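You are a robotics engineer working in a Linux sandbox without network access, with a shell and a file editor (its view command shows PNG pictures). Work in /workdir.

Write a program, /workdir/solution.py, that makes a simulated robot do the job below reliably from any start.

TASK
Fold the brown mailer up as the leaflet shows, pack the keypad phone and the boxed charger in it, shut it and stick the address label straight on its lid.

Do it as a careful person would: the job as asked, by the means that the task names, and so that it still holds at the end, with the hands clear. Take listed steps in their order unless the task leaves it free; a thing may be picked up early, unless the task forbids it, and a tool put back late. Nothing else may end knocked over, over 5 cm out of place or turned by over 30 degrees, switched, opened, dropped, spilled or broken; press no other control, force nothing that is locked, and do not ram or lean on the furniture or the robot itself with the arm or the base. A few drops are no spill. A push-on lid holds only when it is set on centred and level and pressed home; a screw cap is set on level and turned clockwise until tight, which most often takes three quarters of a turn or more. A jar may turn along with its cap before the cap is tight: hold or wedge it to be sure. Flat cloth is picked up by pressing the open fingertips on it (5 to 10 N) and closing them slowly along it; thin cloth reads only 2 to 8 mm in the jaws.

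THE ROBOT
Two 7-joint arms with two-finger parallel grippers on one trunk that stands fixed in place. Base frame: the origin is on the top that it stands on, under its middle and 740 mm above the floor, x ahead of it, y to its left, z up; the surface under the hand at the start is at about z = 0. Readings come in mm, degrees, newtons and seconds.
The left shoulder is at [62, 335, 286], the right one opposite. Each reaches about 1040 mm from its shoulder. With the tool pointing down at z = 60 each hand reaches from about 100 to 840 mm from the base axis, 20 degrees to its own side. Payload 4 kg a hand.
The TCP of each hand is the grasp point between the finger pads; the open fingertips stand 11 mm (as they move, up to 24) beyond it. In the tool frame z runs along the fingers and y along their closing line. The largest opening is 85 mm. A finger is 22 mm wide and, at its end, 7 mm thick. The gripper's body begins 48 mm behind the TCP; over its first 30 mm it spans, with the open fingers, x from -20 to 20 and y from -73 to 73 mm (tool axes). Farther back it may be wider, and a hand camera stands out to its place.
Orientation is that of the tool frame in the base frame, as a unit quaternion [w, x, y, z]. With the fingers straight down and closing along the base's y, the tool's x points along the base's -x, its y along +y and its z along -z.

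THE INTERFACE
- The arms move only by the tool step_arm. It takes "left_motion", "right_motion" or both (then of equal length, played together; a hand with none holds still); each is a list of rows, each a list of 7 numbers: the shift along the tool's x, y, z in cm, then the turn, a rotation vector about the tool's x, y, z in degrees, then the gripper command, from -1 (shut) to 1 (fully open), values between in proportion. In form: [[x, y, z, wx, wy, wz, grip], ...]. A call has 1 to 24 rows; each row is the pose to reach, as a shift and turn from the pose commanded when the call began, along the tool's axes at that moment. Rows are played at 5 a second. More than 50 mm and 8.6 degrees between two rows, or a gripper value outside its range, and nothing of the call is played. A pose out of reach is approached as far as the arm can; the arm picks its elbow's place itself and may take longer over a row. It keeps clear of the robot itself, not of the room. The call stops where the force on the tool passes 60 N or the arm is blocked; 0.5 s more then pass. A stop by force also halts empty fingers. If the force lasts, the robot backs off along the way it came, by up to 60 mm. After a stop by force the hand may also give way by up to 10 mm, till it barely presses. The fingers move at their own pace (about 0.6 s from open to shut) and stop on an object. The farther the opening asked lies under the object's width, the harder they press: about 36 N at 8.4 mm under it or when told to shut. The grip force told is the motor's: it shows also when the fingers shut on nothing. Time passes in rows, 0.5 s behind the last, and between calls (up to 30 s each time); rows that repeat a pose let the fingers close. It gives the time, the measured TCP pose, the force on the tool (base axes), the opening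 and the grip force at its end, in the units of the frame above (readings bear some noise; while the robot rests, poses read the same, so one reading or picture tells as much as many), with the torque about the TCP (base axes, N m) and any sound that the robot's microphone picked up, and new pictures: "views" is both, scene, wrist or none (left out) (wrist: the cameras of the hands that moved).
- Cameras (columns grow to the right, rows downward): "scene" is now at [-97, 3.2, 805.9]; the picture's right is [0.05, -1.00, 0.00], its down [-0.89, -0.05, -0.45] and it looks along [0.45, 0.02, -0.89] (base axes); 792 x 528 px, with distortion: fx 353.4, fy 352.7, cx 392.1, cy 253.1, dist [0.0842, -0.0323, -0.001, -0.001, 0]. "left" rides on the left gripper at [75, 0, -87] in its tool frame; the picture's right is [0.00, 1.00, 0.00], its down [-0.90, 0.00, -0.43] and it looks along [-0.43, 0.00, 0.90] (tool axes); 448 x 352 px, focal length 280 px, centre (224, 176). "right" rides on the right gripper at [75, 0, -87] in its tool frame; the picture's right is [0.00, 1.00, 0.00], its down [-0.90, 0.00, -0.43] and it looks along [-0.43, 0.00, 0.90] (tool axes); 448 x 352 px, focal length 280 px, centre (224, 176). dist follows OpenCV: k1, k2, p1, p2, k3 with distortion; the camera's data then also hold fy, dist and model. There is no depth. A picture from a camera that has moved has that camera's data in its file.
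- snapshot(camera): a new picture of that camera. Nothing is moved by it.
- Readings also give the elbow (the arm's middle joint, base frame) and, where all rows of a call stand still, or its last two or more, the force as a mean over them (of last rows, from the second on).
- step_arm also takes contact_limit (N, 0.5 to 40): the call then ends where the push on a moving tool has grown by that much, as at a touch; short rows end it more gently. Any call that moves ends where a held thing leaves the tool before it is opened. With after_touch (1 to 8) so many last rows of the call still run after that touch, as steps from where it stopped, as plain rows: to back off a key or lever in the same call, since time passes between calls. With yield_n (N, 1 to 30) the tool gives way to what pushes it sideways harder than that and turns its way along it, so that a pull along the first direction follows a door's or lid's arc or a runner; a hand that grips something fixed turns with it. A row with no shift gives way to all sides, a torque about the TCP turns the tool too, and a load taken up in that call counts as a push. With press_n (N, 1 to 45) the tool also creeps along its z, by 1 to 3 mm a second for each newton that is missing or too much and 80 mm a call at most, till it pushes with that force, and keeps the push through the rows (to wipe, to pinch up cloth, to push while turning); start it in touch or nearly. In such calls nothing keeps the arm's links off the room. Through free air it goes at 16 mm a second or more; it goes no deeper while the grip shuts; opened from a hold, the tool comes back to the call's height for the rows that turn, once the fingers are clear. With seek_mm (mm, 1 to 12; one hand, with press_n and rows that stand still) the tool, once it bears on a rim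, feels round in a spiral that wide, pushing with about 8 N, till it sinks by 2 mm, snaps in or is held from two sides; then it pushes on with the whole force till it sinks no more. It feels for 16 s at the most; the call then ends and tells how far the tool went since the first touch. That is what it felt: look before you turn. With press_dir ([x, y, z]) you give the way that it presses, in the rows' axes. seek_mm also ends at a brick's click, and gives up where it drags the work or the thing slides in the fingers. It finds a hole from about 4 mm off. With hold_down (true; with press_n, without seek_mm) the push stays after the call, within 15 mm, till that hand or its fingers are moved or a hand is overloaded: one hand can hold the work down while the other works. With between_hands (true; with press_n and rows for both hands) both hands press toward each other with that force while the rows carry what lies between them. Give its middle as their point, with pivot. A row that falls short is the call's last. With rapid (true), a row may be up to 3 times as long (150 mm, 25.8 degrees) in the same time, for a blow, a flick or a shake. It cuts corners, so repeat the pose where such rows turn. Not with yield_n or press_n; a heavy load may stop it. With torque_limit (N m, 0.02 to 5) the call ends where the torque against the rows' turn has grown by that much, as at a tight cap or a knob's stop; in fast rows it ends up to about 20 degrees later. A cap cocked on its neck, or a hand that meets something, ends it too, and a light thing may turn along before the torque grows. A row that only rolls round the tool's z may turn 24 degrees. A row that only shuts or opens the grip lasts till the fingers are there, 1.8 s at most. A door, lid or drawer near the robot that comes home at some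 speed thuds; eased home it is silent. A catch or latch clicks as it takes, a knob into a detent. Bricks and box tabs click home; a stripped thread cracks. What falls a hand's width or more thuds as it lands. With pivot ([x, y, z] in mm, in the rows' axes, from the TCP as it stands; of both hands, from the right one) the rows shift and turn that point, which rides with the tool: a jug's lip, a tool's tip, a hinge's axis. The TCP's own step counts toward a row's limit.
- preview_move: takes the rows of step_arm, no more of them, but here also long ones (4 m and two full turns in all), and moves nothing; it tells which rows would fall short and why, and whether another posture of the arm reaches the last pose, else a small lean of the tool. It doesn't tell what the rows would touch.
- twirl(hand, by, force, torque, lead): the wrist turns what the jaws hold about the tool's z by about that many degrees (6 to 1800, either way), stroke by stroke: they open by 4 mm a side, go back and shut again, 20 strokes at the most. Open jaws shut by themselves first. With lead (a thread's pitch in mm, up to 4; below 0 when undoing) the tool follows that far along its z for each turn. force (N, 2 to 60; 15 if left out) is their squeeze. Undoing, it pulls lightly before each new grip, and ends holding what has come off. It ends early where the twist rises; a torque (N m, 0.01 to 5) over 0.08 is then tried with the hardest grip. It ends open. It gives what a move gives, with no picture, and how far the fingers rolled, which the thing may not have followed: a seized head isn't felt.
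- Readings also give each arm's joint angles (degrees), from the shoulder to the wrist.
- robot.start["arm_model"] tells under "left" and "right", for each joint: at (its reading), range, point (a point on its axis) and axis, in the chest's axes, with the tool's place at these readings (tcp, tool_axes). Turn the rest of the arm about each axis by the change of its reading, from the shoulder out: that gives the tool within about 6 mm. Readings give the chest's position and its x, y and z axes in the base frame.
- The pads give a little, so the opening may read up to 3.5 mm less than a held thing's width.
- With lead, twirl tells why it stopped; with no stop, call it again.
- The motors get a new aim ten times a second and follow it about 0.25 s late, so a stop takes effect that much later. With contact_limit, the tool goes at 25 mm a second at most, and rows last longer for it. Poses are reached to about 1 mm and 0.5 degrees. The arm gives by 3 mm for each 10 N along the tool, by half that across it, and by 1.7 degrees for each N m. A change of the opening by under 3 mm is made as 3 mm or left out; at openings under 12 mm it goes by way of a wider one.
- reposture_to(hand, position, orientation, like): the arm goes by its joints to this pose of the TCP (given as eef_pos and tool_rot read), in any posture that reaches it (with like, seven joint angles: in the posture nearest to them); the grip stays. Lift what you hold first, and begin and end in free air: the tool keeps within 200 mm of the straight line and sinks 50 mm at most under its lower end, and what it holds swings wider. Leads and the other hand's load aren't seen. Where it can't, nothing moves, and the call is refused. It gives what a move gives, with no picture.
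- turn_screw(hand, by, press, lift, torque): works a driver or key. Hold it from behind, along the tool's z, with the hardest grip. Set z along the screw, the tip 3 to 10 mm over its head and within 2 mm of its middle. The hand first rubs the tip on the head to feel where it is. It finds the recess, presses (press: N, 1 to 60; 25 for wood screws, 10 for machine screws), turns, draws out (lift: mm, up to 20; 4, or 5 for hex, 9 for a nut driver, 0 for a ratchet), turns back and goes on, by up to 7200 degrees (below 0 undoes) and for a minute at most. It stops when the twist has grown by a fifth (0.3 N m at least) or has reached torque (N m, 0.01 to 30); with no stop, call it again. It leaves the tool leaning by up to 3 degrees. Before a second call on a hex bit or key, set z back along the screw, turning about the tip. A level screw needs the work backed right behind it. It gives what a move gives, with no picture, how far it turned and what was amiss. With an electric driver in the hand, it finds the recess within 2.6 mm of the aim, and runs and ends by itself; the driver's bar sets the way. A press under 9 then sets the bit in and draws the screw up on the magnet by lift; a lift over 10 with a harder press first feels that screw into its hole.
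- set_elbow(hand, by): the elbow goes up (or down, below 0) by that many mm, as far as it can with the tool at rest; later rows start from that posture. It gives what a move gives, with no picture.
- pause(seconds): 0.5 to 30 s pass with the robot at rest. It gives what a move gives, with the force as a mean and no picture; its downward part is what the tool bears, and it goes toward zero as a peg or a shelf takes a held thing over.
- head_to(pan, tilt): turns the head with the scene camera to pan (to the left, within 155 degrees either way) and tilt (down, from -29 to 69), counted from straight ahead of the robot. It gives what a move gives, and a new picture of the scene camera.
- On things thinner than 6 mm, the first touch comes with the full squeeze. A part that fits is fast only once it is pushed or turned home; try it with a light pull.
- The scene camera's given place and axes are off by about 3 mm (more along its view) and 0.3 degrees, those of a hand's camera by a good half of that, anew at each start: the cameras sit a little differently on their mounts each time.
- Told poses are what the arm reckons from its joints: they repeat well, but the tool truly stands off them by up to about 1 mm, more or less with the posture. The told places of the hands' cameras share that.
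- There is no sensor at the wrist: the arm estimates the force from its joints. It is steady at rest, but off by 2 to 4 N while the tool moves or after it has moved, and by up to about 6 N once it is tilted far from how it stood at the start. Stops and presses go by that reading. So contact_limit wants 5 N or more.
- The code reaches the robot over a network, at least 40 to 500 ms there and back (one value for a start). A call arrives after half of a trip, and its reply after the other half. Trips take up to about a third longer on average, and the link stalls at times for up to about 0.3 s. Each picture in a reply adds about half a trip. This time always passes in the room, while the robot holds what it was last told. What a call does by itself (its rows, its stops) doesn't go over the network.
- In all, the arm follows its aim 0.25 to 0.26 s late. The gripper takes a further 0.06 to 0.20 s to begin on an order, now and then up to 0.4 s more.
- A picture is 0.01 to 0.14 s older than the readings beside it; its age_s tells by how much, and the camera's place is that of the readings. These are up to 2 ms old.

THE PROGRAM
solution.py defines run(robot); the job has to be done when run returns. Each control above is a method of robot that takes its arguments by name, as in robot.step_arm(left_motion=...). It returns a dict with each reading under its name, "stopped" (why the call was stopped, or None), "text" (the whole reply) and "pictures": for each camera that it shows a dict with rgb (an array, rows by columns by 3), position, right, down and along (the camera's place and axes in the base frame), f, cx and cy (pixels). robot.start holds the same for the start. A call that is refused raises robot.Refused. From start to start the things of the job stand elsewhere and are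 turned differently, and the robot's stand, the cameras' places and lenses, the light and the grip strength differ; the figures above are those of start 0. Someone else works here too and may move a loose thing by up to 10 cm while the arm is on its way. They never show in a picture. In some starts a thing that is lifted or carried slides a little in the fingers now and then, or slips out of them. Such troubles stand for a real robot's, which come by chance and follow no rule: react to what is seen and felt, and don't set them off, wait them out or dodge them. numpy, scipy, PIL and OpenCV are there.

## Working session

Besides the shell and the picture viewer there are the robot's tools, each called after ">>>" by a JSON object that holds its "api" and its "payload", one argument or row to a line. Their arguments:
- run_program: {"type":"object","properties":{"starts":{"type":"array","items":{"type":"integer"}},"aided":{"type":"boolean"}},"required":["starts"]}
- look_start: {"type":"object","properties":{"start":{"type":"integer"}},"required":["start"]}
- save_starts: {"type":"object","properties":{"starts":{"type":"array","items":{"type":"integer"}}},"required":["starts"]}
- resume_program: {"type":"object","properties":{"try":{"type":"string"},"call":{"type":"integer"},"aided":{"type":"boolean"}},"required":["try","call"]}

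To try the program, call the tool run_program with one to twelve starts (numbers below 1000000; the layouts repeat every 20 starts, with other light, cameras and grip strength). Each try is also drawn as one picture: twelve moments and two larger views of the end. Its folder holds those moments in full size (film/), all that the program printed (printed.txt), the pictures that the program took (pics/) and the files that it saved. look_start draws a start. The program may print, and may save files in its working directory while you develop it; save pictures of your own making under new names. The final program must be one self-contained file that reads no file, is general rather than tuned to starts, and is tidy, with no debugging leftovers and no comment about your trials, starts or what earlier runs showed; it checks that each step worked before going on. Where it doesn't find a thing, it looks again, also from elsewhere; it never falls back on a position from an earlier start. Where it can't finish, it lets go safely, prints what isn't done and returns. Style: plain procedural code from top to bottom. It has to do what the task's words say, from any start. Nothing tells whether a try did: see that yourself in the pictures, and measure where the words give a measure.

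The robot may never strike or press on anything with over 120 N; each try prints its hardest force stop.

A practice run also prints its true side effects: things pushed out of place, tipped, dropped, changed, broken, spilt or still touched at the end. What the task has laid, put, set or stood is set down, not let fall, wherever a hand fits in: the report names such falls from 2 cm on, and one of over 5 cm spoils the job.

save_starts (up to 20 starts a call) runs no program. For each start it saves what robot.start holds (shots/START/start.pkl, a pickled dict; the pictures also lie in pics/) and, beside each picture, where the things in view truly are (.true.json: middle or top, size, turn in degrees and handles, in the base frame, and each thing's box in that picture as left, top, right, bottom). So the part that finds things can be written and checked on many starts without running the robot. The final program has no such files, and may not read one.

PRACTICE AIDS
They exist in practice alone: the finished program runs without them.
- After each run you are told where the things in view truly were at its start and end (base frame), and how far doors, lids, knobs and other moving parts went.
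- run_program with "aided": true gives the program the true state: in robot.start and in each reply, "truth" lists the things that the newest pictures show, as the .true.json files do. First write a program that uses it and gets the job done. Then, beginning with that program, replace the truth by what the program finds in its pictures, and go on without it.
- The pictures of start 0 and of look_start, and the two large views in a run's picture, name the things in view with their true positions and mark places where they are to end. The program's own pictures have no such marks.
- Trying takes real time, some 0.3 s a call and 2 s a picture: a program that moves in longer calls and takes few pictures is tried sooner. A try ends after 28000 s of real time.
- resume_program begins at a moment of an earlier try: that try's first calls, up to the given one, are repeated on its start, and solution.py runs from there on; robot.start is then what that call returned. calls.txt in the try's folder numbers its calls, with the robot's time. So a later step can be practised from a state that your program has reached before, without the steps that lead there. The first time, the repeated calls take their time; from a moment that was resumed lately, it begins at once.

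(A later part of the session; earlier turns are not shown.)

View /workdir/tmp/m2.png

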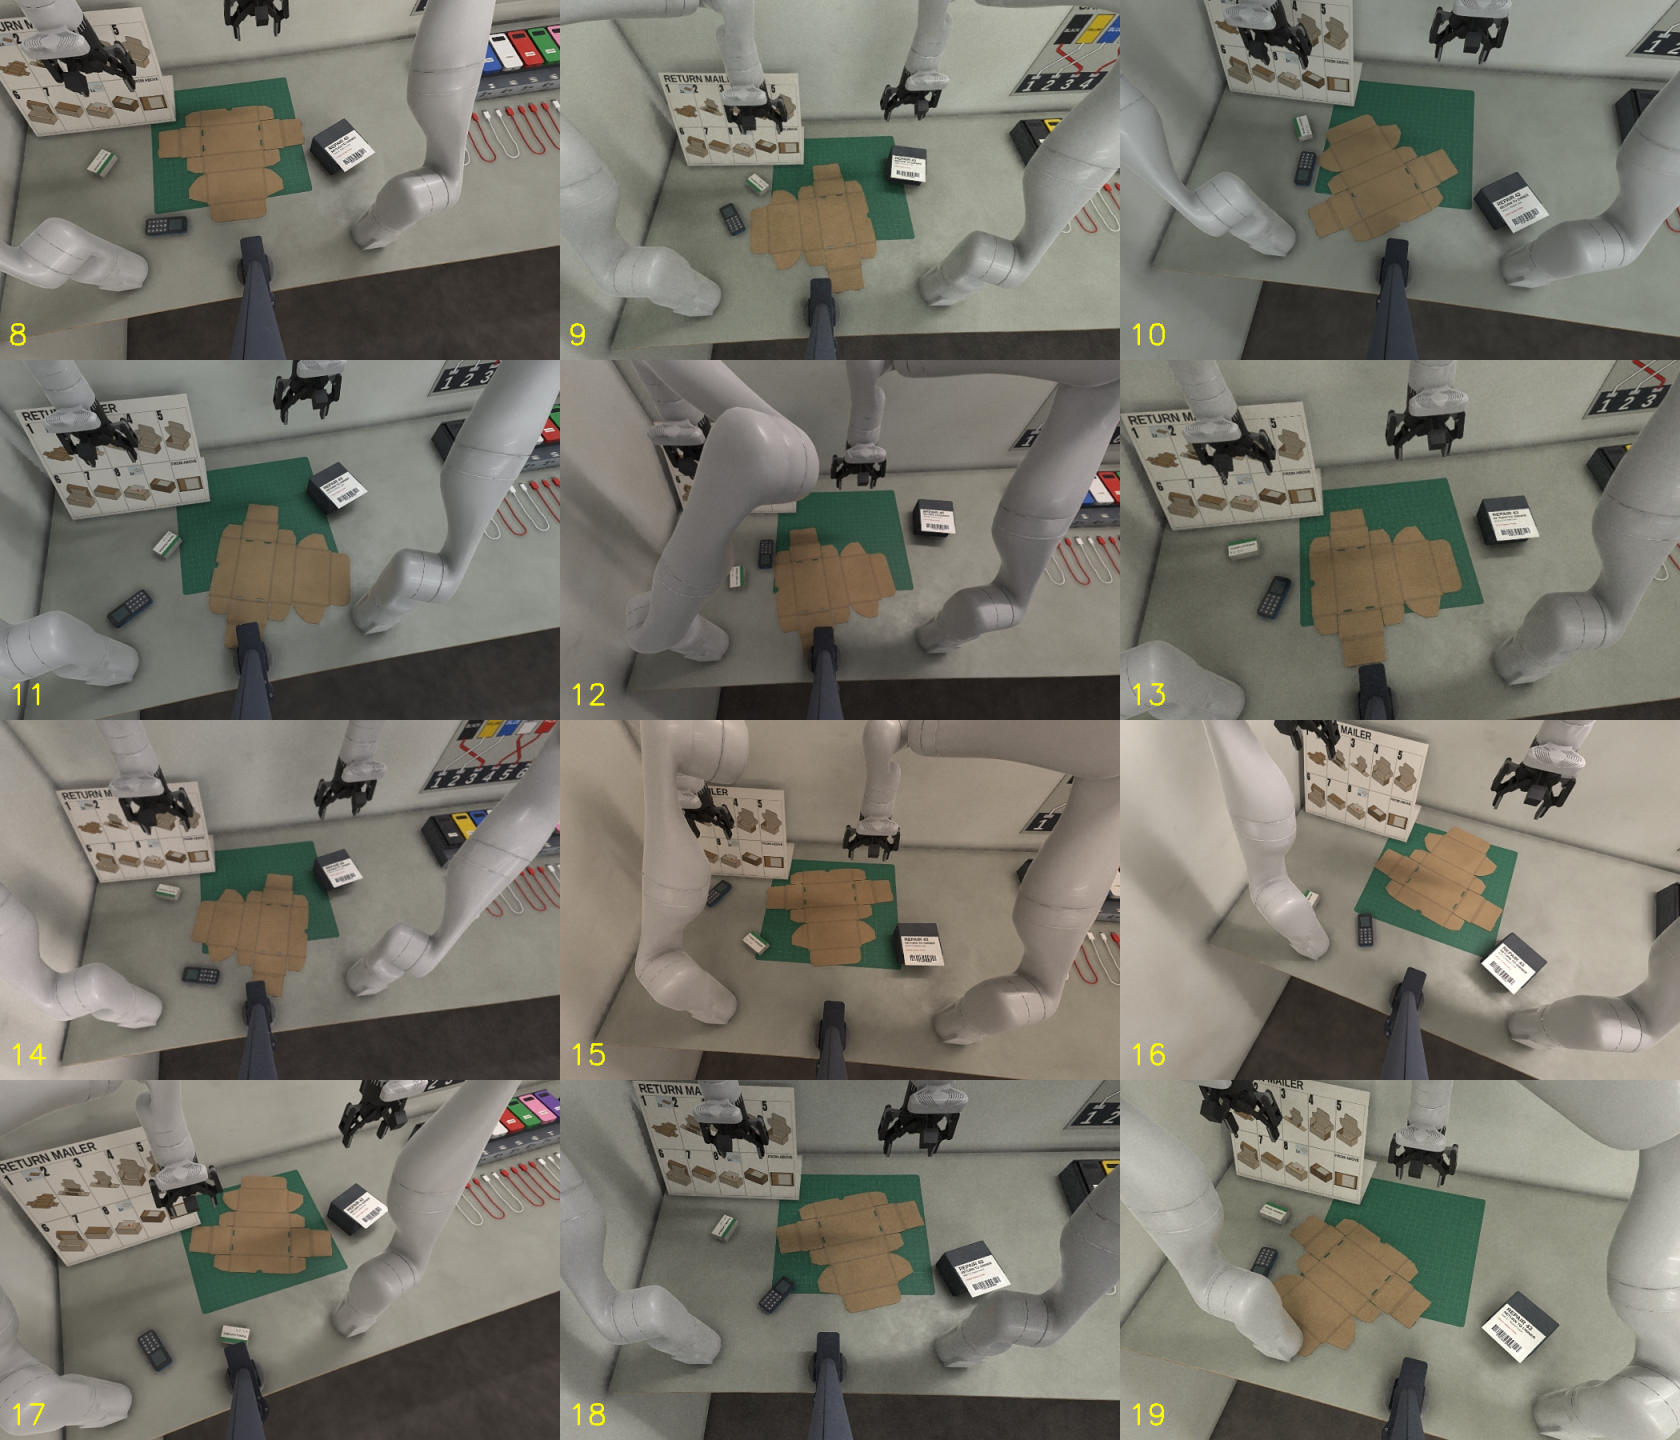

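>>> {"api": "run_program", "payload": {
  "starts": [1],
  "aided": true
}}

```text
start 1: the program ran to its end; ended at 21 s after 20 calls; force stops 0; side effects: none; picture: runs/003_start1/film.png
truly, at the start (base frame, mm): brown mailer middle [349.0, 45.0, 2.0], turned 157.0 degrees; keypad phone middle [338.0, 489.0, 8.0], turned 8.0 degrees; brown mailer inside top [347.0, 42.0, 3.0], turned 157.0 degrees; boxed charger middle [409.0, 345.0, 12.0], turned 83.0 degrees; address label middle [433.0, -237.0, 75.0], turned -90.0 degrees; brown mailer back wall middle [315.0, -33.0, 2.0], turned to -0.0 degrees (shut 90.0, open 0.0); brown mailer left back ear middle [425.0, -79.0, 2.0], turned to 0.0 degrees (shut 90.0, open 0.0); brown mailer left outer wall middle [469.0, -6.0, 2.0], turned to -0.0 degrees (shut 90.0, open 0.0); brown mailer front wall middle [382.0, 124.0, 2.0], turned to 0.0 degrees (shut 90.0, open 0.0); brown mailer left wall top middle [501.0, -19.0, 2.0], turned to 0.0 degrees (shut 90.0, open 0.0); brown mailer left front ear middle [491.0, 76.0, 2.0], turned to -0.0 degrees (shut 90.0, open 0.0); brown mailer lid middle [282.0, -111.0, 2.0], turned to -0.0 degrees (shut 90.0, open 0.0); brown mailer left lid wing middle [384.0, -154.0, 2.0], turned to 0.0 degrees (shut 90.0, open 0.0); brown mailer left inner wall middle [532.0, -33.0, 2.0], turned to 0.0 degrees (shut 90.0, open 0.0); brown mailer right back ear middle [207.0, 15.0, 2.0], turned to 0.0 degrees (shut 90.0, open 0.0); leaflet middle [641.0, 465.0, 133.0], turned -90.0 degrees
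truly, at the end (base frame, mm): brown mailer middle [349.0, 45.0, 2.0], turned 157.0 degrees; keypad phone middle [338.0, 489.0, 8.0], turned 8.0 degrees; brown mailer inside top [347.0, 42.0, 3.0], turned 157.0 degrees; boxed charger middle [409.0, 345.0, 12.0], turned 83.0 degrees; address label middle [433.0, -237.0, 75.0], turned -90.0 degrees; leaflet middle [641.0, 465.0, 133.0], turned -90.0 degrees; brown mailer back wall middle [315.0, -33.0, 2.0], turned to -0.0 degrees (shut 90.0, open 0.0); brown mailer left back ear middle [425.0, -79.0, 2.0], turned to 0.0 degrees (shut 90.0, open 0.0); brown mailer left outer wall middle [469.0, -6.0, 2.0], turned to -0.0 degrees (shut 90.0, open 0.0); brown mailer front wall middle [382.0, 124.0, 2.0], turned to 0.0 degrees (shut 90.0, open 0.0); brown mailer left wall top middle [501.0, -19.0, 2.0], turned to 0.0 degrees (shut 90.0, open 0.0); brown mailer left front ear middle [491.0, 76.0, 2.0], turned to -0.0 degrees (shut 90.0, open 0.0); brown mailer lid middle [282.0, -111.0, 2.0], turned to -0.0 degrees (shut 90.0, open 0.0); brown mailer left lid wing middle [384.0, -154.0, 2.0], turned to 0.0 degrees (shut 90.0, open 0.0); brown mailer left inner wall middle [532.0, -33.0, 2.0], turned to 0.0 degrees (shut 90.0, open 0.0); brown mailer right back ear middle [207.0, 15.0, 2.0], turned to 0.0 degrees (shut 90.0, open 0.0)
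truly, parts that move: brown mailer back wall turns from 90 (shut) to 0 (open) degrees: -0 at the start, -0 to -0 on the way, -0 at the end; brown mailer left back ear turns from 90 (shut) to 0 (open) degrees: 0 at the start, 0 to 0 on the way, 0 at the end; brown mailer left outer wall turns from 90 (shut) to 0 (open) degrees: -0 at the start, -0 to -0 on the way, -0 at the end; brown mailer front wall turns from 90 (shut) to 0 (open) degrees: 0 at the start, 0 to 0 on the way, 0 at the end; brown mailer left wall top turns from 90 (shut) to 0 (open) degrees: 0 at the start, 0 to 0 on the way, 0 at the end; brown mailer left front ear turns from 90 (shut) to 0 (open) degrees: -0 at the start, -0 to -0 on the way, -0 at the end; brown mailer lid turns from 90 (shut) to 0 (open) degrees: -0 at the start, -0 to -0 on the way, -0 at the end; brown mailer left lid wing turns from 90 (shut) to 0 (open) degrees: 0 at the start, 0 to 0 on the way, 0 at the end
0.39, 0.0], 'pivot': [370.0, 95.0, 2.0], 'now': 0.0, 'shut_open': [90.0, 0.0]}
{'name': 'brown mailer left wall top', 'centre': [501.0, -19.0, 2.0], 'moves': 'turns', 'axis': [-0.39, -0.92, 0.0], 'pivot': [497.0, -18.0, 2.0], 'now': 0.0, 'shut_open': [90.0, 0.0]}
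{'name': 'brown mailer left front ear', 'centre': [491.0, 76.0, 2.0], 'handles': [[506.0, 65.0, 2.0]], 'moves': 'turns', 'axis': [-0.39, -0.92, 0.0], 'pivot': [470.0, 87.0, 2.0], 'now': -0.0, 'shut_open': [90.0, 0.0]}
{'name': 'brown mailer lid', 'centre': [282.0, -111.0, 2.0], 'moves': 'turns', 'axis': [-0.92, 0.39, 0.0], 'pivot': [303.0, -62.0, 2.0], 'now': -0.0, 'shut_open': [90.0, 0.0]}
{'name': 'brown mailer left lid wing', 'centre': [384.0, -154.0, 2.0], 'handles': [[401.0, -173.0, 2.0]], 'moves': 'turns', 'axis': [-0.39, -0.92, 0.0], 'pivot': [363.0, -143.0, 2.0], 'now': 0.0, 'shut_open': [90.0, 0.0]}
{'name': 'brown mailer left inner wall', 'centre': [532.0, -33.0, 2.0], 'handles': [[554.0, -42.0, 2.0]], 'moves': 'turns', 'axis': [-0.39, -0.92, 0.0], 'pivot': [504.0, -21.0, 2.0], 'now': 0.0, 'shut_open': [90.0, 0.0]}
{'name': 'brown mailer right back ear', 'centre': [207.0, 15.0, 2.0], 'handles': [[192.0, 25.0, 2.0]], 'moves': 'turns', 'axis': [0.39, 0.92, 0.0], 'pivot': [228.0, 3.0, 2.0], 'now': 0.0, 'shut_open': [90.0, 0.0]}
{'name': 'leaflet', 'centre': [641.0, 465.0, 133.0], 'size': [420.0, 193.0, 265.0], 'yaw': -90.0, 'tilt': 0, 'foot_top_z': [0.0, 265.0]}
[594.73724 600.      261.55132] stopped (left hand): the arm was blocked (upper arm on something outside); the commanded pose is now the measured one [566.8, 486.2, 258.8]
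[549.73724 600.      146.55132] stopped (left hand): the arm was blocked (upper arm on something outside); the commanded pose is now the measured one [570.1, 501.2, 246.2]
[594.73724 530.      261.55132] stopped (left hand): the arm was blocked (upper arm on something outside); the commanded pose is now the measured one [573.2, 503.0, 247.7]
[549.73724 530.      146.55132] stopped (left hand): the arm was blocked (upper arm on something outside); the commanded pose is now the measured one [573.8, 519.7, 216.8]
[594.73724 465.      261.55132] None [595.2, 464.7, 261.8]
[549.73724 465.      146.55132] None [549.7, 465.2, 146.4]
[594.73724 400.      261.55132] None [594.7, 399.2, 261.9]
[549.73724 400.      146.55132] None [549.4, 400.1, 146.2]
[594.73724 330.      261.55132] None [594.3, 329.7, 262.0]
[549.73724 330.      146.55132] None [549.2, 330.5, 147.1]
taken
```

```bash
cd /workdir; ls runs/003_start1 runs/003_start1/pics; cat runs/003_start1/calls.txt | cut -c1-200| head -8; python3 -c "
import cv2, numpy as np, glob
f=sorted(glob.glob('runs/003_start1/pics/*left.png'))[-10:]
ims=[cv2.rotate(cv2.imread(x),cv2.ROTATE_180) for x in f]
cv2.imwrite('tmp/a.png',np.vstack([np.hstack([ims[i] for i in (0,4,6,8)]),np.hstack([ims[i] for i in (3,5,7,9)])]))
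"
```

```text
runs/003_start1:
calls.txt
film
film.png
pics
printed.txt
solution.py

runs/003_start1/pics:
000_left.json
000_left.png
000_right.json
000_right.png
000_scene.json
000_scene.png
002_left.json
002_left.png
005_left.json
005_left.png
007_left.json
007_left.png
009_left.json
009_left.png
012_left.json
012_left.png
014_left.json
014_left.png
016_left.json
016_left.png
019_left.json
019_left.png
021_left.json
021_left.png
023_left.json
023_left.png
1 3.2 s reposture_to
2 3.3 s snapshot
3 5.5 s reposture_to
4 5.7 s snapshot
5 7.7 s reposture_to
6 7.7 s snapshot
7 9.9 s reposture_to
8 9.9 s snapshot
```

View /workdir/tmp/a.png

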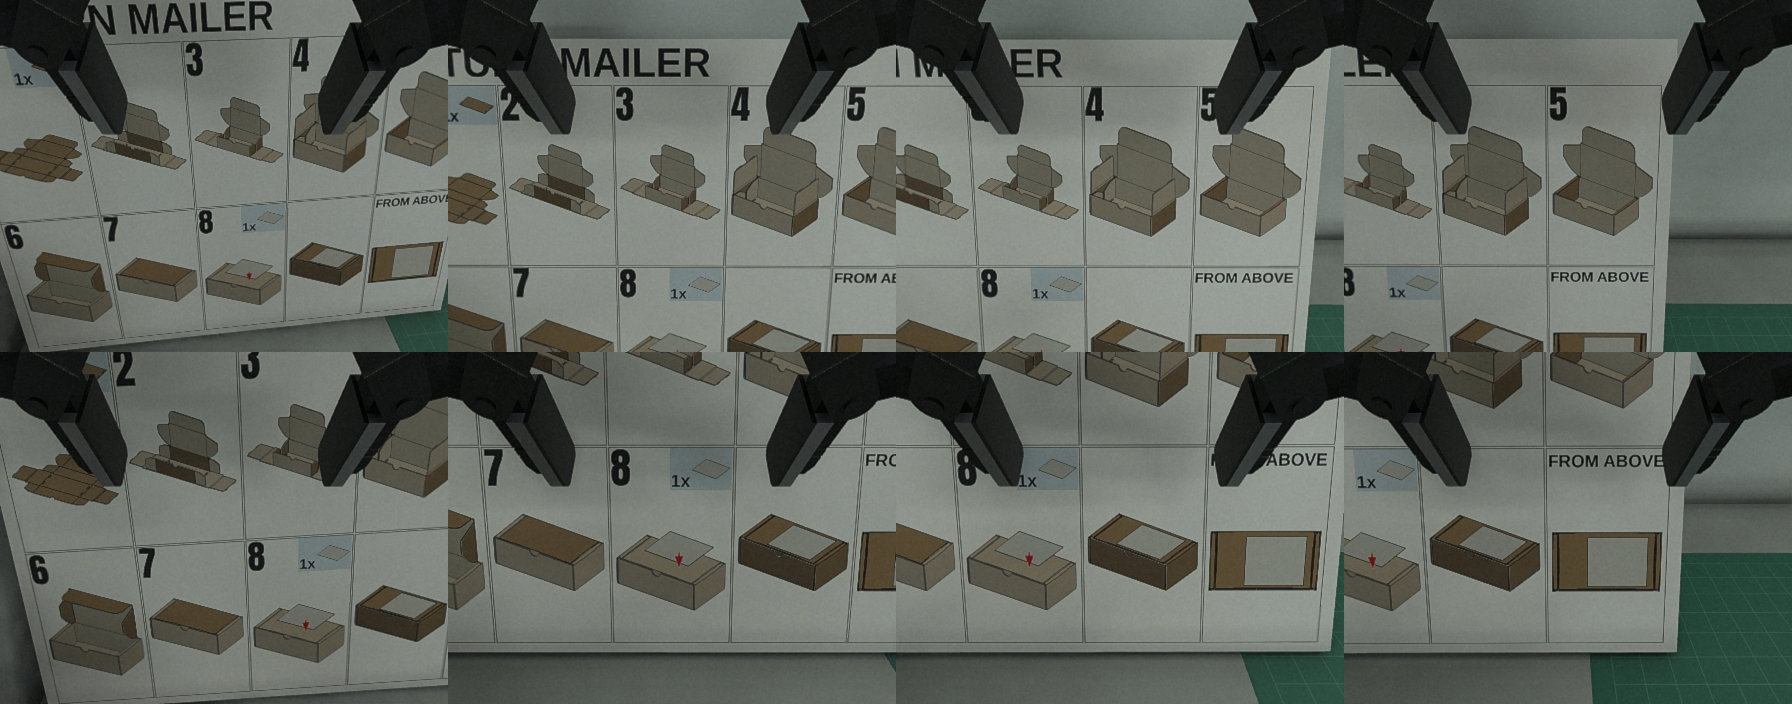

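```bash
cd /workdir; python3 -c "
import cv2, numpy as np, glob
f=sorted(glob.glob('runs/003_start1/pics/*left.png'))[-10:]
ims=[cv2.rotate(cv2.imread(x),cv2.ROTATE_180) for x in f]
a=ims[4][110:250,50:400]; b=ims[7][130:270,70:440][:,:350]; c=ims[9][150:260,70:330]
z=lambda x:cv2.resize(cv2.convertScaleAbs(x,alpha=1.8),None,fx=4,fy=4,interpolation=cv2.INTER_CUBIC)
d=np.hstack([ims[3][220:330,40:130],c])
cv2.imwrite('tmp/a.png',np.vstack([z(a),z(d)]))
"
python3 - <<'EOF'
import json, numpy as np, collections
D=collections.defaultdict(list)
for s in range(20):
    T={}
    for c in ['scene','left','right']:
        for t in json.load(open(f'/workdir/shots/{s}/pics/000_{c}.true.json'))['things']: T[t['name']]=t
    m=T['brown mailer']; a=np.radians(m['yaw']); R=np.array([[np.cos(a),-np.sin(a),0],[np.sin(a),np.cos(a),0],[0,0,1]])
    for n,t in T.items():
        if n.startswith('brown mailer '):
            f=lambda p:R.T@(np.array(p)-np.array(m['centre']))
            if 'top' in t: D[n].append(np.r_[f(t['top']),t['size']]); continue
            D[n].append(np.r_[f(t['centre'])[:2],f(t['pivot'])[:2],(R.T@t['axis'])[:2],f(t['handles'][0])[:2] if 'handles' in t else [0,0]])
np.set_printoptions(precision=1,suppress=True,linewidth=200)
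for n in sorted(D): print(f'{n:36s}',len(D[n]),np.mean(D[n],0),np.std(D[n],0).max().round(1))
EOF
```

```text
brown mailer back wall               15 [-0.  85.4 -0.  53.9  1.   0.   0.   0. ] 0.6
brown mailer front wall              11 [  0.3 -85.3   0.  -54.2  -1.   -0.    0.    0. ] 0.9
brown mailer inside                  20 [ -0.    4.1   1.  152.   81. ] 0.5
brown mailer left back ear           13 [-118.6   84.2  -94.9   86.3   -0.     1.  -136.8   80.2] 0.9
brown mailer left front ear          10 [-118.4  -84.6  -94.6  -86.5   -0.     1.  -136.7  -80.3] 1.0
brown mailer left inner wall         15 [-199.    -0.  -168.2   -0.    -0.     1.  -222.4   -0.1] 1.5
brown mailer left lid wing           11 [-110.3  169.6  -87.1  167.7   -0.     1.  -133.1  180. ] 1.1
brown mailer left outer wall         14 [-129.9   -0.1  -98.3   -0.1   -0.     1.     0.     0. ] 1.0
brown mailer left wall top           13 [-164.7   -0.2 -161.3   -0.2   -0.     1.     0.     0. ] 1.4
brown mailer lid                     15 [  0.1 169.5   0.1 116.8   1.   -0.    0.    0. ] 1.2
brown mailer right back ear          15 [118.9  83.9  94.9  86.   -0.   -1.  137.   79.8] 0.9
brown mailer right front ear         7 [118.3 -84.6  94.4 -86.4  -0.   -1.  136.6 -80.9] 0.6
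brown mailer right inner wall        12 [199.1  -0.3 168.1  -0.3   0.   -1.  222.5  -0.2] 1.1
brown mailer right lid wing          12 [110.6 169.4  87.4 167.6  -0.   -1.  133.3 179.7] 1.0
brown mailer right outer wall        11 [129.8  -0.6  98.2  -0.4  -0.   -1.    0.    0. ] 0.7
brown mailer right wall top          13 [164.8  -0.4 161.3  -0.5  -0.   -1.    0.    0. ] 0.9
brown mailer tuck flap               11 [  0.4 249.6   0.4 221.4   1.   -0.    0.4 269.6] 1.4
```

View /workdir/tmp/a.png

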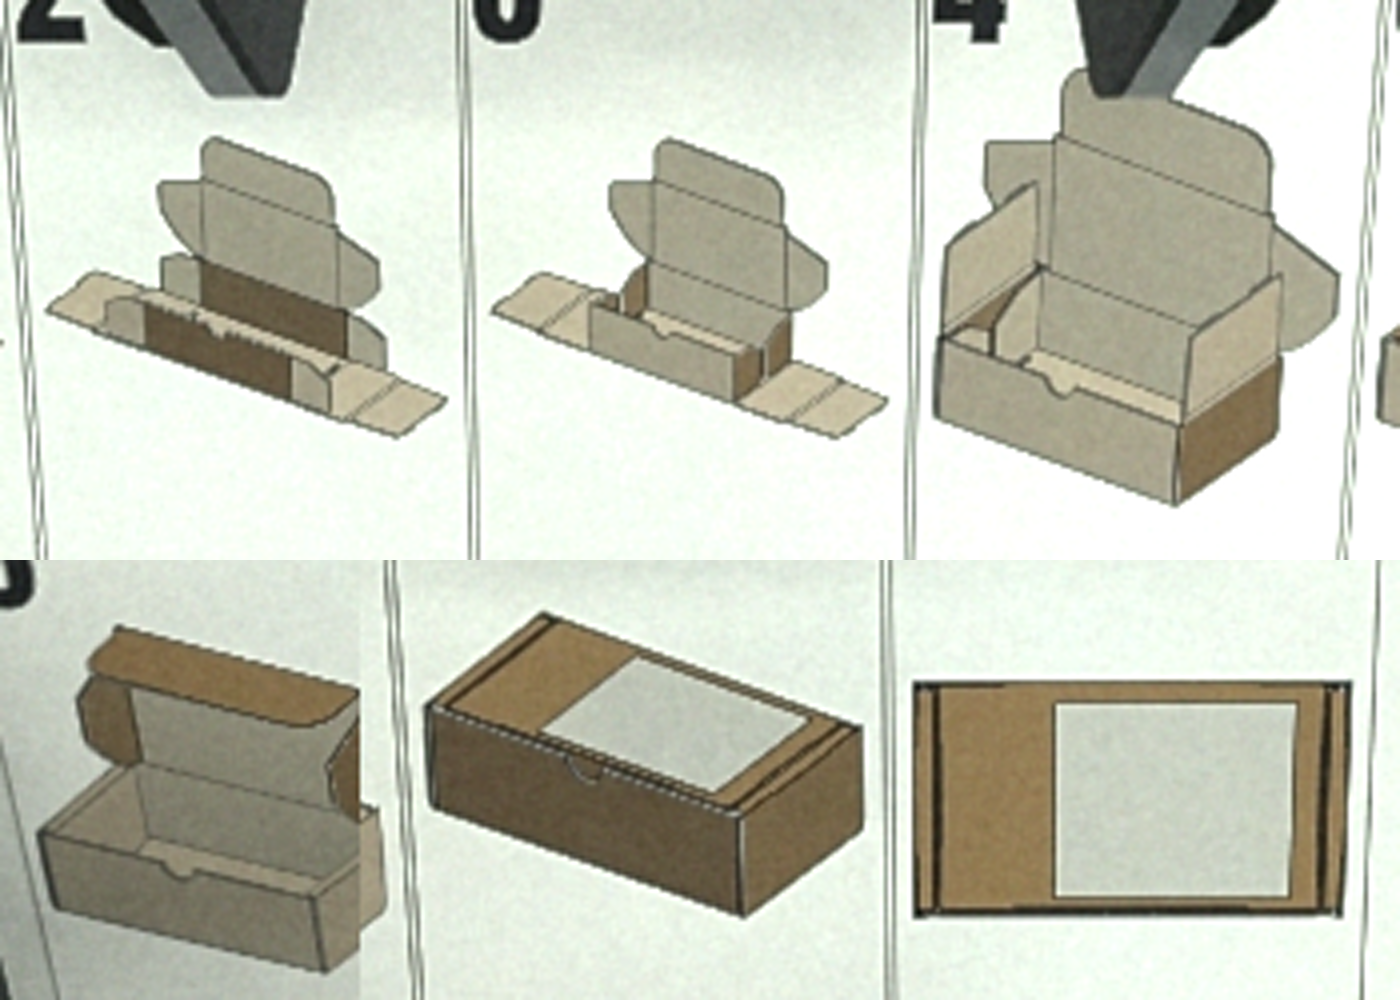

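```bash
cd /workdir; mkdir -p dev; cat > dev/lib.py <<'EOF'
import numpy as np, cv2
from scipy.spatial.transform import Rotation as Rot, Slerp
np.set_printoptions(precision=1,suppress=True,linewidth=200)
def q2R(q): return Rot.from_quat([q[1],q[2],q[3],q[0]]).as_matrix()
def R2q(R):
    q=Rot.from_matrix(R).as_quat(); return [float(q[3]),float(q[0]),float(q[1]),float(q[2])]
def unit(v): v=np.array(v,float); return v/np.linalg.norm(v)
def rot(axis,deg): return Rot.from_rotvec(unit(axis)*np.radians(deg)).as_matrix()
def Rz(d): return rot([0,0,1],d)
def frame(z,x):
    z=unit(z); x=np.array(x,float); x=unit(x-z*(x@z)); return np.array([x,np.cross(z,x),z]).T
class S: pass
G=S()
def init(robot):
    G.robot=robot; G.r=robot.start; G.cmd={}; G.grip={}; G.T={}
    for h in ('left','right'):
        sync(h); G.grip[h]=float(np.clip(G.r[h+'_width']/42.5-1,-1,1))
        if G.grip[h]<-0.95: G.grip[h]=-1.
    upd(G.r)
def upd(r):
    if 'left_eef_pos' in r: G.r=r
    t=r.get('truth')
    if t:
        for e in (t if isinstance(t,list) else t['things']): G.T[e['name'].replace('brown mailer ','')]=e
def meas(h): return np.array(G.r[h+'_eef_pos'],float),q2R(G.r[h+'_tool_rot'])
def sync(h): G.cmd[h]=meas(h)
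def angles(r):
    t=r.get('truth') or []
    t=t if isinstance(t,list) else t['things']
    ab=lambda n:''.join(w[0] for w in n.split()[2:]).upper() if len(n.split())>3 else n.split()[2]
    s=' '.join(f"{ab(e['name'])}={e['now']:.0f}" for e in sorted(t,key=lambda e:e['name']) if 'now' in e and abs(e['now'])>0.4)
    for e in t:
        if e['name']=='brown mailer': s+=f" | {e['centre']} {e['yaw']} t{e['tilt']}"
    return s
def snap(cam,tag=''):
    r=G.robot.snapshot(camera=cam); upd(r); print('  snap',cam,tag,angles(r)); return r
def setbox(c=None,yaw=None):
    m=G.T.get('brown mailer')
    if c is None: c=m['centre']; yaw=m['yaw']
    G.o=np.array([c[0],c[1],0.]); G.B=Rz(yaw)
def W(p,R): return G.o+G.B@np.array(p,float),G.B@R
def inbox(h):
    p,R=meas(h); return G.B.T@(p-G.o),G.B.T@R
def interp(a,b,n):
    sl=Slerp([0,1],Rot.from_matrix([a[1],b[1]]))
    return [(a[0]+(b[0]-a[0])*k/n,sl(k/n).as_matrix()) for k in range(1,n+1)]
def nrows(a,b,mm,deg=8):
    return max(1,int(np.ceil(max(np.linalg.norm(b[0]-a[0])/mm,np.degrees(Rot.from_matrix(a[1].T@b[1]).magnitude())/deg))))
def play(paths,grips=None,**kw):
    grips=grips or {}
    n=max(len(p) for p in paths.values())
    for h in paths: paths[h]=paths[h]+[paths[h][-1]]*(n-len(paths[h]))
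    for i in range(0,n,24):
        args={}
        for h,P in paths.items():
            p0,R0=G.cmd[h]; g=grips.get(h,G.grip[h]); G.grip[h]=g
            args[h+'_motion']=[[*map(float,R0.T@(p-p0)/10),*map(float,np.degrees(Rot.from_matrix(R0.T@R).as_rotvec())),float(g)] for p,R in P[i:i+24]]
        r=G.robot.step_arm(**args,**kw); upd(r)
        for h,P in paths.items():
            G.cmd[h]=P[i:i+24][-1]
            if r['stopped'] or 'press_n' in kw: sync(h)
        if r['stopped']:
            print('  STOP',r['stopped']); return r
        extra=[l for l in r['text'].split('\n') if not l.startswith(('time','left_','right_','chest','head'))]
        if extra and any(extra): print('  TXT',extra)
    return r
def move(left=None,right=None,mm=45,gl=None,gr=None,**kw):
    """left/right: list of world poses"""
    way={h:(w if isinstance(w,list) else [w]) for h,w in (('left',left),('right',right)) if w is not None}
    paths={h:[] for h in way}; cur={h:G.cmd[h] for h in way}
    for k in range(max(len(w) for w in way.values())):
        nxt={h:w[min(k,len(w)-1)] for h,w in way.items()}
        n=max(nrows(cur[h],nxt[h],mm) for h in way)
        for h in way: paths[h]+=interp(cur[h],nxt[h],n)
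        cur=nxt
    return play(paths,{h:g for h,g in (('left',gl),('right',gr)) if g is not None},**kw)
def mv(h,w,g=None,**kw): return move(**{h:w,'g'+h[0]:g},**kw)
def tiplen(g=-1): 
    w=(g+1)*42.5
    return float(np.interp(w,[0,20,40,60,85],[24,23.6,21.8,18.3,11]))
def tip(p,R,g=-1):
    """world TCP pose that puts the point between the fingertips' ends at box point p"""
    return W(np.array(p,float)-R[:,2]*tiplen(g),R)
def rep(h,tag=''):
    p,R=inbox(h); print(f'  {tag} {h} tip',p+R[:,2]*tiplen(G.r[h+'_width']/42.5-1),'F',G.B.T@np.array(G.r[h+'_force']),'w',G.r[h+'_width'],'t',G.r['time'])
CT=np.array([[0,1,0],[-0.902,0,-0.4318],[-0.4318,0,0.902]]).T
def campose(cam,target,down):
    a=unit(np.array(target,float)-np.array(cam,float)); d=np.array(down,float); d=unit(d-a*(d@a)); r=np.cross(d,a)
    R=np.array([r,d,a]).T@CT.T
    return np.array(cam,float)-R@np.array([75,0,-87.]),R
DOWN=np.array([0,0,-1.])
EOF
cat > dev/mk.sh <<'EOF'
#!/bin/bash
cat /workdir/dev/lib.py "$@" > /workdir/solution.py
EOF
chmod +x dev/mk.sh
cat > dev/e1.py <<'EOF'
def run(robot):
    init(robot); setbox()
    print(G.r['truth'].keys() if isinstance(G.r['truth'],dict) else 'list')
    # overhead pictures of the blank
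    r=mv('right',W([300,100,250],frame(DOWN,[0,-1,0])),g=-1)
    print(r['text']); print(r.keys())
    for c in ([-130,0],[0,200],[120,0]):
        mv('left',W(*campose([c[0],c[1],260],[c[0],c[1],0],[0,1,0]))); snap('left')
    # the right gripper seen from the side
    mv('left',W([-250,0,200],frame(DOWN,[0,-1,0])))
    mv('right',W([100,60,100],frame(DOWN,[0,-1,0])))
    mv('left',W(*campose([-200,60,220],[100,60,130],[0,0,1]))); snap('left')
    mv('right',W([100,60,100],frame(DOWN,[1,0,0]))); snap('left')
    mv('right',W([100,60,100],frame(DOWN,[1,0,0])),g=1); snap('left')
    print(G.r['text'])
EOF
dev/mk.sh dev/e1.py
```

```text
(no output)
```

>>> {"api": "run_program", "payload": {
  "starts": [4],
  "aided": true
}}

```text
start 4: the program ran to its end; ended at 20 s after 15 calls; force stops 0; side effects: none; picture: runs/004_start4/film.png
truly, at the start (base frame, mm): brown mailer middle [258.0, 10.0, 2.0], turned -80.0 degrees; keypad phone middle [281.0, 338.0, 8.0], turned 35.0 degrees; brown mailer inside top [262.0, 11.0, 3.0], turned -80.0 degrees; boxed charger middle [425.0, 373.0, 12.0], turned 54.0 degrees; address label middle [351.0, -319.0, 75.0], turned -78.0 degrees; brown mailer right lid wing middle [443.0, -71.0, 2.0], turned to 0.0 degrees (shut 90.0, open 0.0); brown mailer right back ear middle [360.0, -93.0, 2.0], turned to 0.0 degrees (shut 90.0, open 0.0); brown mailer left lid wing middle [407.0, 147.0, 2.0], turned to 0.0 degrees (shut 90.0, open 0.0); brown mailer lid middle [425.0, 38.0, 2.0], turned to -0.0 degrees (shut 90.0, open 0.0); brown mailer left back ear middle [321.0, 141.0, 2.0], turned to 0.0 degrees (shut 90.0, open 0.0); label feeder middle [387.0, -311.0, 38.0], turned -78.0 degrees; brown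 mailer tuck flap middle [504.0, 51.0, 2.0], turned to -0.0 degrees (shut 90.0, open 0.0); brown mailer back wall middle [342.0, 24.0, 2.0], turned to -0.0 degrees (shut 90.0, open 0.0); brown mailer right outer wall middle [279.0, -118.0, 2.0], turned to -0.0 degrees (shut 90.0, open 0.0); brown mailer right wall top middle [285.0, -153.0, 2.0], turned to 0.0 degrees (shut 90.0, open 0.0); brown mailer left inner wall middle [225.0, 206.0, 2.0], turned to 0.0 degrees (shut 90.0, open 0.0)
truly, at the end (base frame, mm): brown mailer middle [258.0, 10.0, 2.0], turned -80.0 degrees; keypad phone middle [281.0, 338.0, 8.0], turned 35.0 degrees; brown mailer inside top [262.0, 11.0, 3.0], turned -80.0 degrees; address label middle [351.0, -319.0, 75.0], turned -78.0 degrees; brown mailer right back ear middle [360.0, -93.0, 2.0], turned to 0.0 degrees (shut 90.0, open 0.0); brown mailer right outer wall middle [279.0, -118.0, 2.0], turned to -0.0 degrees (shut 90.0, open 0.0); brown mailer right wall top middle [285.0, -153.0, 2.0], turned to 0.0 degrees (shut 90.0, open 0.0); brown mailer back wall middle [342.0, 24.0, 2.0], turned to -0.0 degrees (shut 90.0, open 0.0); brown mailer right lid wing middle [443.0, -71.0, 2.0], turned to 0.0 degrees (shut 90.0, open 0.0); brown mailer right inner wall middle [291.0, -186.0, 2.0], turned to 0.0 degrees (shut 90.0, open 0.0); brown mailer right front ear middle [194.0, -121.0, 2.0], turned to -0.0 degrees (shut 90.0, open 0.0); brown mailer lid middle [425.0, 38.0, 2.0], turned to -0.0 degrees (shut 90.0, open 0.0); brown mailer front wall middle [174.0, -4.0, 2.0], turned to 0.0 degrees (shut 90.0, open 0.0); brown mailer left wall top middle [230.0, 173.0, 2.0], turned to 0.0 degrees (shut 90.0, open 0.0); brown mailer left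 outer wall middle [236.0, 138.0, 2.0], turned to -0.0 degrees (shut 90.0, open 0.0); brown mailer left back ear middle [321.0, 141.0, 2.0], turned to 0.0 degrees (shut 90.0, open 0.0)
truly, parts that move: brown mailer right lid wing turns from 90 (shut) to 0 (open) degrees: 0 at the start, 0 to 0 on the way, 0 at the end; brown mailer right back ear turns from 90 (shut) to 0 (open) degrees: 0 at the start, 0 to 0 on the way, 0 at the end; brown mailer left lid wing turns from 90 (shut) to 0 (open) degrees: 0 at the start, 0 to 0 on the way, 0 at the end; brown mailer lid turns from 90 (shut) to 0 (open) degrees: -0 at the start, -0 to -0 on the way, -0 at the end; brown mailer left back ear turns from 90 (shut) to 0 (open) degrees: 0 at the start, 0 to 0 on the way, 0 at the end; brown mailer tuck flap turns from 90 (shut) to 0 (open) degrees: -0 at the start, -0 to -0 on the way, -0 at the end; brown mailer back wall turns from 90 (shut) to 0 (open) degrees: -0 at the start, -0 to -0 on the way, -0 at the end; brown mailer right outer wall turns from 90 (shut) to 0 (open) degrees: -0 at the start, -0 to -0 on the way, -0 at the end
llow a turn about the tool's z of: [360.0, 0.0]
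chest position: [0.2, 0.0, 285.8]
chest axes: [[1.0, -0.0001, 0.0], [0.0001, 1.0, 0.0], [0.0, 0.0, 1.0]]
head pan, tilt: [-2.5, 62.6]
dict_keys(['stopped', 'text', 'time', 'left_eef_pos', 'left_tool_rot', 'left_force', 'left_wrist_torque', 'left_width', 'left_gripper_force', 'left_joint angles', 'left_elbow', 'right_eef_pos', 'right_tool_rot', 'right_force', 'right_wrist_torque', 'right_width', 'right_gripper_force', 'right_joint angles', 'right_elbow', "right joints allow a turn about the tool's z of", 'chest position', 'chest axes', 'head pan, tilt', 'truth', 'pictures'])
  TXT ["left joints allow a turn about the tool's z of: [120.0, -360.0]"]
  snap left   | [258.0, 10.0, 2.0] -80.0 t0
  TXT ["left joints allow a turn about the tool's z of: [70.0, -340.0]"]
  snap left   | [258.0, 10.0, 2.0] -80.0 t0
  TXT ["left joints allow a turn about the tool's z of: [100.0, -320.0]"]
  snap left   | [258.0, 10.0, 2.0] -80.0 t0
  TXT ["left joints allow a turn about the tool's z of: [140.0, -320.0]"]
  TXT ["right joints allow a turn about the tool's z of: [360.0, -90.0]"]
  TXT ['left hand out of reach, approached as far as the arm can: row 9 (row 9: joint 4 at its end (1 is at the shoulder); short by 13.0 mm and 8.0 degrees)', "left joints allow a turn about the tool's z of: [70.0, -360.0]"]
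  snap left   | [258.0, 10.0, 2.0] -80.0 t0
  TXT ["right joints allow a turn about the tool's z of: [360.0, 0.0]"]
  snap left   | [258.0, 10.0, 2.0] -80.0 t0
  TXT ["right joints allow a turn about the tool's z of: [360.0, 0.0]"]
  snap left   | [258.0, 10.0, 2.0] -80.0 t0
time: 19.4
left_eef_pos: [270.1, 162.6, 212.3]
left_tool_rot: [0.202, 0.353, 0.897, -0.173]
left_force: [-0.7, 1.7, -0.9]
left_mean force: [-0.72, 1.73, -0.87]
left_wrist_torque: [-0.28, -0.13, 0.0]
left_width: 85.2
left_gripper_force: 0.1
left_joint angles: [-74.7, 34.8, -120.1, 144.9, 43.5, 29.1, 146.6]
left_elbow: [108.1, 561.0, 635.0]
right_eef_pos: [334.6, -78.3, 99.8]
right_tool_rot: [-0.001, 0.766, -0.643, 0.001]
right_force: [-0.8, 0.6, -0.9]
right_mean force: [-0.84, 0.59, -0.86]
right_wrist_torque: [0.03, -0.14, -0.06]
right_width: 85.2
right_gripper_force: 0.1
right_joint angles: [-3.8, 58.2, -81.3, 116.0, 63.8, 69.7, 175.0]
right_elbow: [413.0, -364.0, 512.9]
right joints allow a turn about the tool's z of: [360.0, 0.0]
chest position: [0.2, 0.0, 285.8]
chest axes: [[1.0, 0.0, 0.0], [0.0, 1.0, 0.0], [0.0, 0.0, 1.0]]
head pan, tilt: [-2.5, 62.6]
```

```bash
cd /workdir; cat > dev/mont.py <<'EOF'
import cv2, numpy as np, glob, sys
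# usage: mont.py run pattern cols scale [start:stop:step]
run,pat,cols,sc=sys.argv[1],sys.argv[2],int(sys.argv[3]),float(sys.argv[4])
d=sorted(glob.glob('/workdir/runs/*'))[-1] if run=='last' else glob.glob(f'/workdir/runs/{run}*')[0]
f=sorted(glob.glob(f'{d}/{pat}'))
if len(sys.argv)>5 and sys.argv[5]!='-':
    a=sys.argv[5]
    f=[f[int(i)] for i in a.split(',')] if ':' not in a else f[slice(*[int(x) if x else None for x in a.split(':')])]
crop=[int(x) for x in sys.argv[6].split(',')] if len(sys.argv)>6 else None
ims=[]
for x in f:
    im=cv2.imread(x)
    if crop: im=im[crop[1]:crop[3],crop[0]:crop[2]]
    im=cv2.convertScaleAbs(im,alpha=min(2.2,200/max(1,np.percentile(im,95))))
    im=cv2.resize(im,None,fx=sc,fy=sc,interpolation=cv2.INTER_CUBIC if sc>1 else cv2.INTER_AREA)
    if ims and im.shape!=ims[0].shape: im=cv2.resize(im,ims[0].shape[1::-1])
    cv2.putText(im,x.split('/')[-1][:-4],(4,14),0,0.5,(0,255,255),1); ims.append(im)
while len(ims)%cols: ims.append(ims[0]*0)
cv2.imwrite('/workdir/tmp/a.png',np.vstack([np.hstack(ims[i:i+cols]) for i in range(0,len(ims),cols)]))
print(d,len(f))
EOF
python3 dev/mont.py last 'pics/*left.png' 3 1.3 1:; sed -i "s/('time','left_','right_','chest','head')/('time','left_','right_','chest','head','left joints','right joints')/" dev/lib.py
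```

```text
/workdir/runs/004_start4 6
```

View /workdir/tmp/a.png

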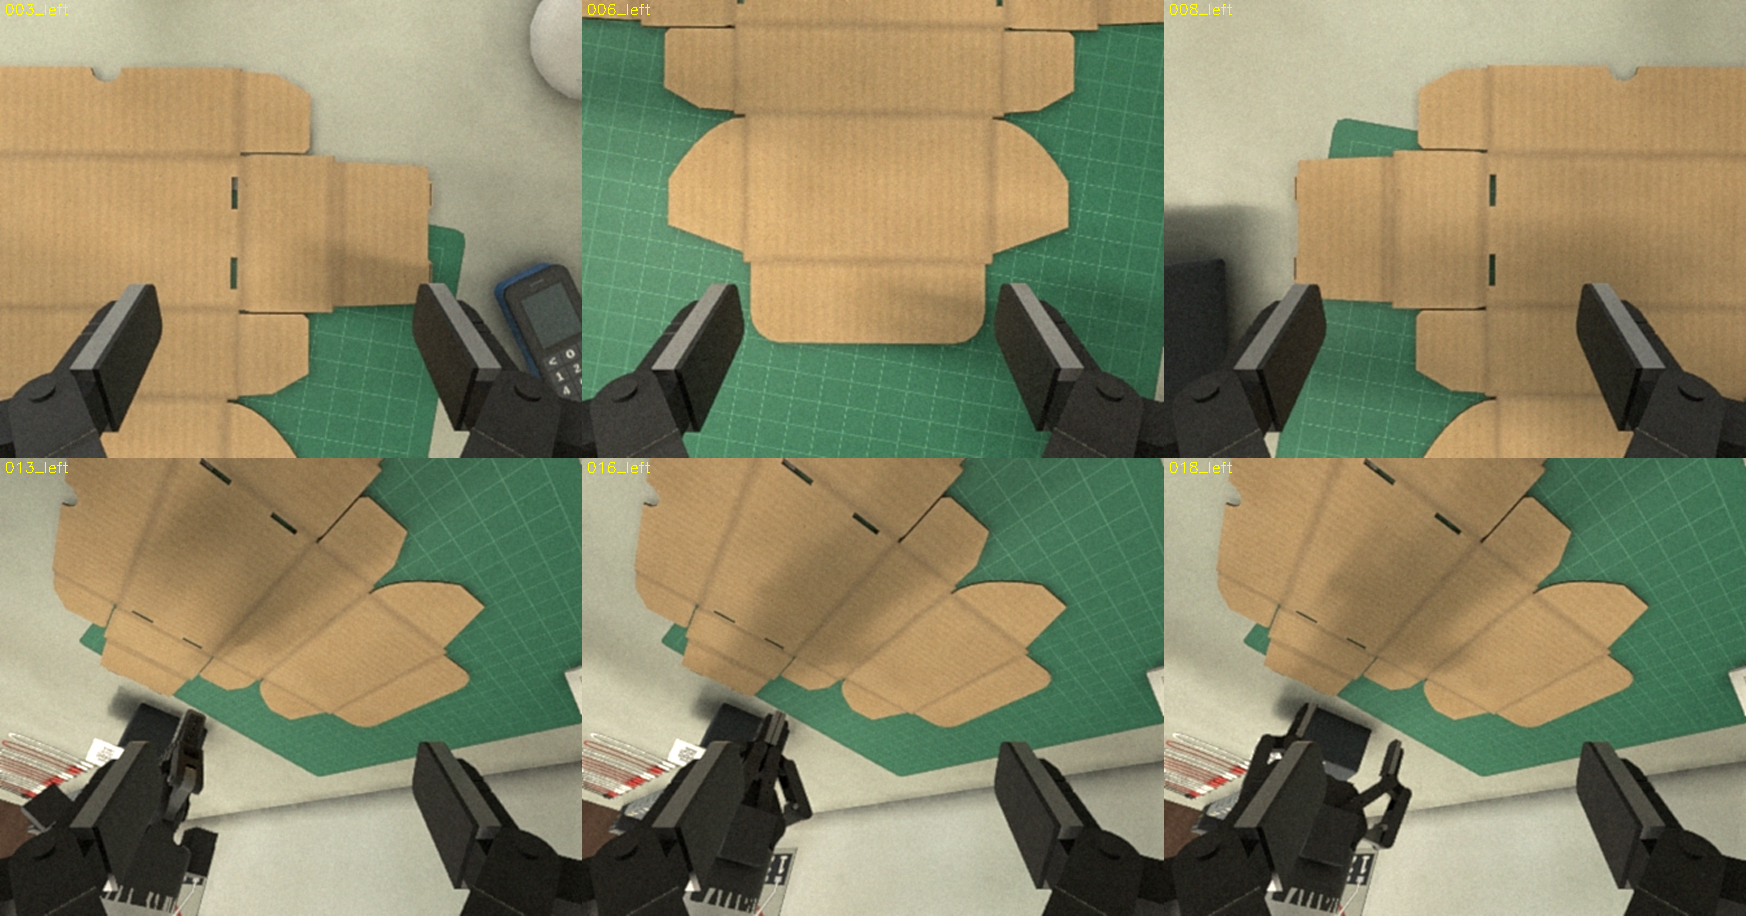

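```bash
cd /workdir; cat > dev/rect.py <<'EOF'
import cv2, numpy as np, json
def load(f):
    c=json.load(open(f[:-4]+'.json')); c['rgb']=cv2.imread(f)[...,::-1]; return c
def project(c,P):
    d=np.asarray(P,float)-np.array(c['position']); z=d@np.array(c['along']); x=d@np.array(c['right'])/z; y=d@np.array(c['down'])/z
    if 'dist' in c:
        k1,k2,p1,p2,k3=c['dist']; r=x*x+y*y; s=1+r*(k1+r*(k2+r*k3))
        x,y=x*s+2*p1*x*y+p2*(r+2*x*x),y*s+p1*(r+2*y*y)+2*p2*x*y
    return np.stack([c['cx']+c['f']*x,c['cy']+c.get('fy',c['f'])*y],-1)
EOF
python3 - <<'EOF'
import sys; sys.path.insert(0,'/workdir/dev')
from rect import *
a=np.radians(-80.4); R=np.array([[np.cos(a),-np.sin(a),0],[np.sin(a),np.cos(a),0],[0,0,1]])
s=3
U,V=np.meshgrid(np.arange(-250,20,1/s),np.arange(300,-130,-1/s))
P=np.stack([U,V,U*0+3],-1)@R.T+[258,10,0]
ims=[]
for f in ('003','006'):
    c=load(f'/workdir/runs/004_start4/pics/{f}_left.png'); px=project(c,P).astype('f4')-0.5
    ims.append(cv2.remap(np.ascontiguousarray(c['rgb'][...,::-1]),px[...,0],px[...,1],cv2.INTER_CUBIC))
im=np.where((V>85)[...,None],ims[1],ims[0]).copy()
for u in range(-240,20,20):
    x=int((u+250)*s); cv2.line(im,(x,0),(x,im.shape[0]),(255,255,255) if u%100 else (0,0,255),1); cv2.putText(im,str(u),(x+2,12),0,.4,(0,255,255))
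for v in range(-120,300,20):
    y=int((300-v)*s); cv2.line(im,(0,y),(im.shape[1],y),(255,255,255) if v%100 else (0,0,255),1); cv2.putText(im,str(v),(2,y-2),0,.4,(0,255,255))
cv2.imwrite('/workdir/tmp/a.png',im)
EOF
```

```text
(no output)
```

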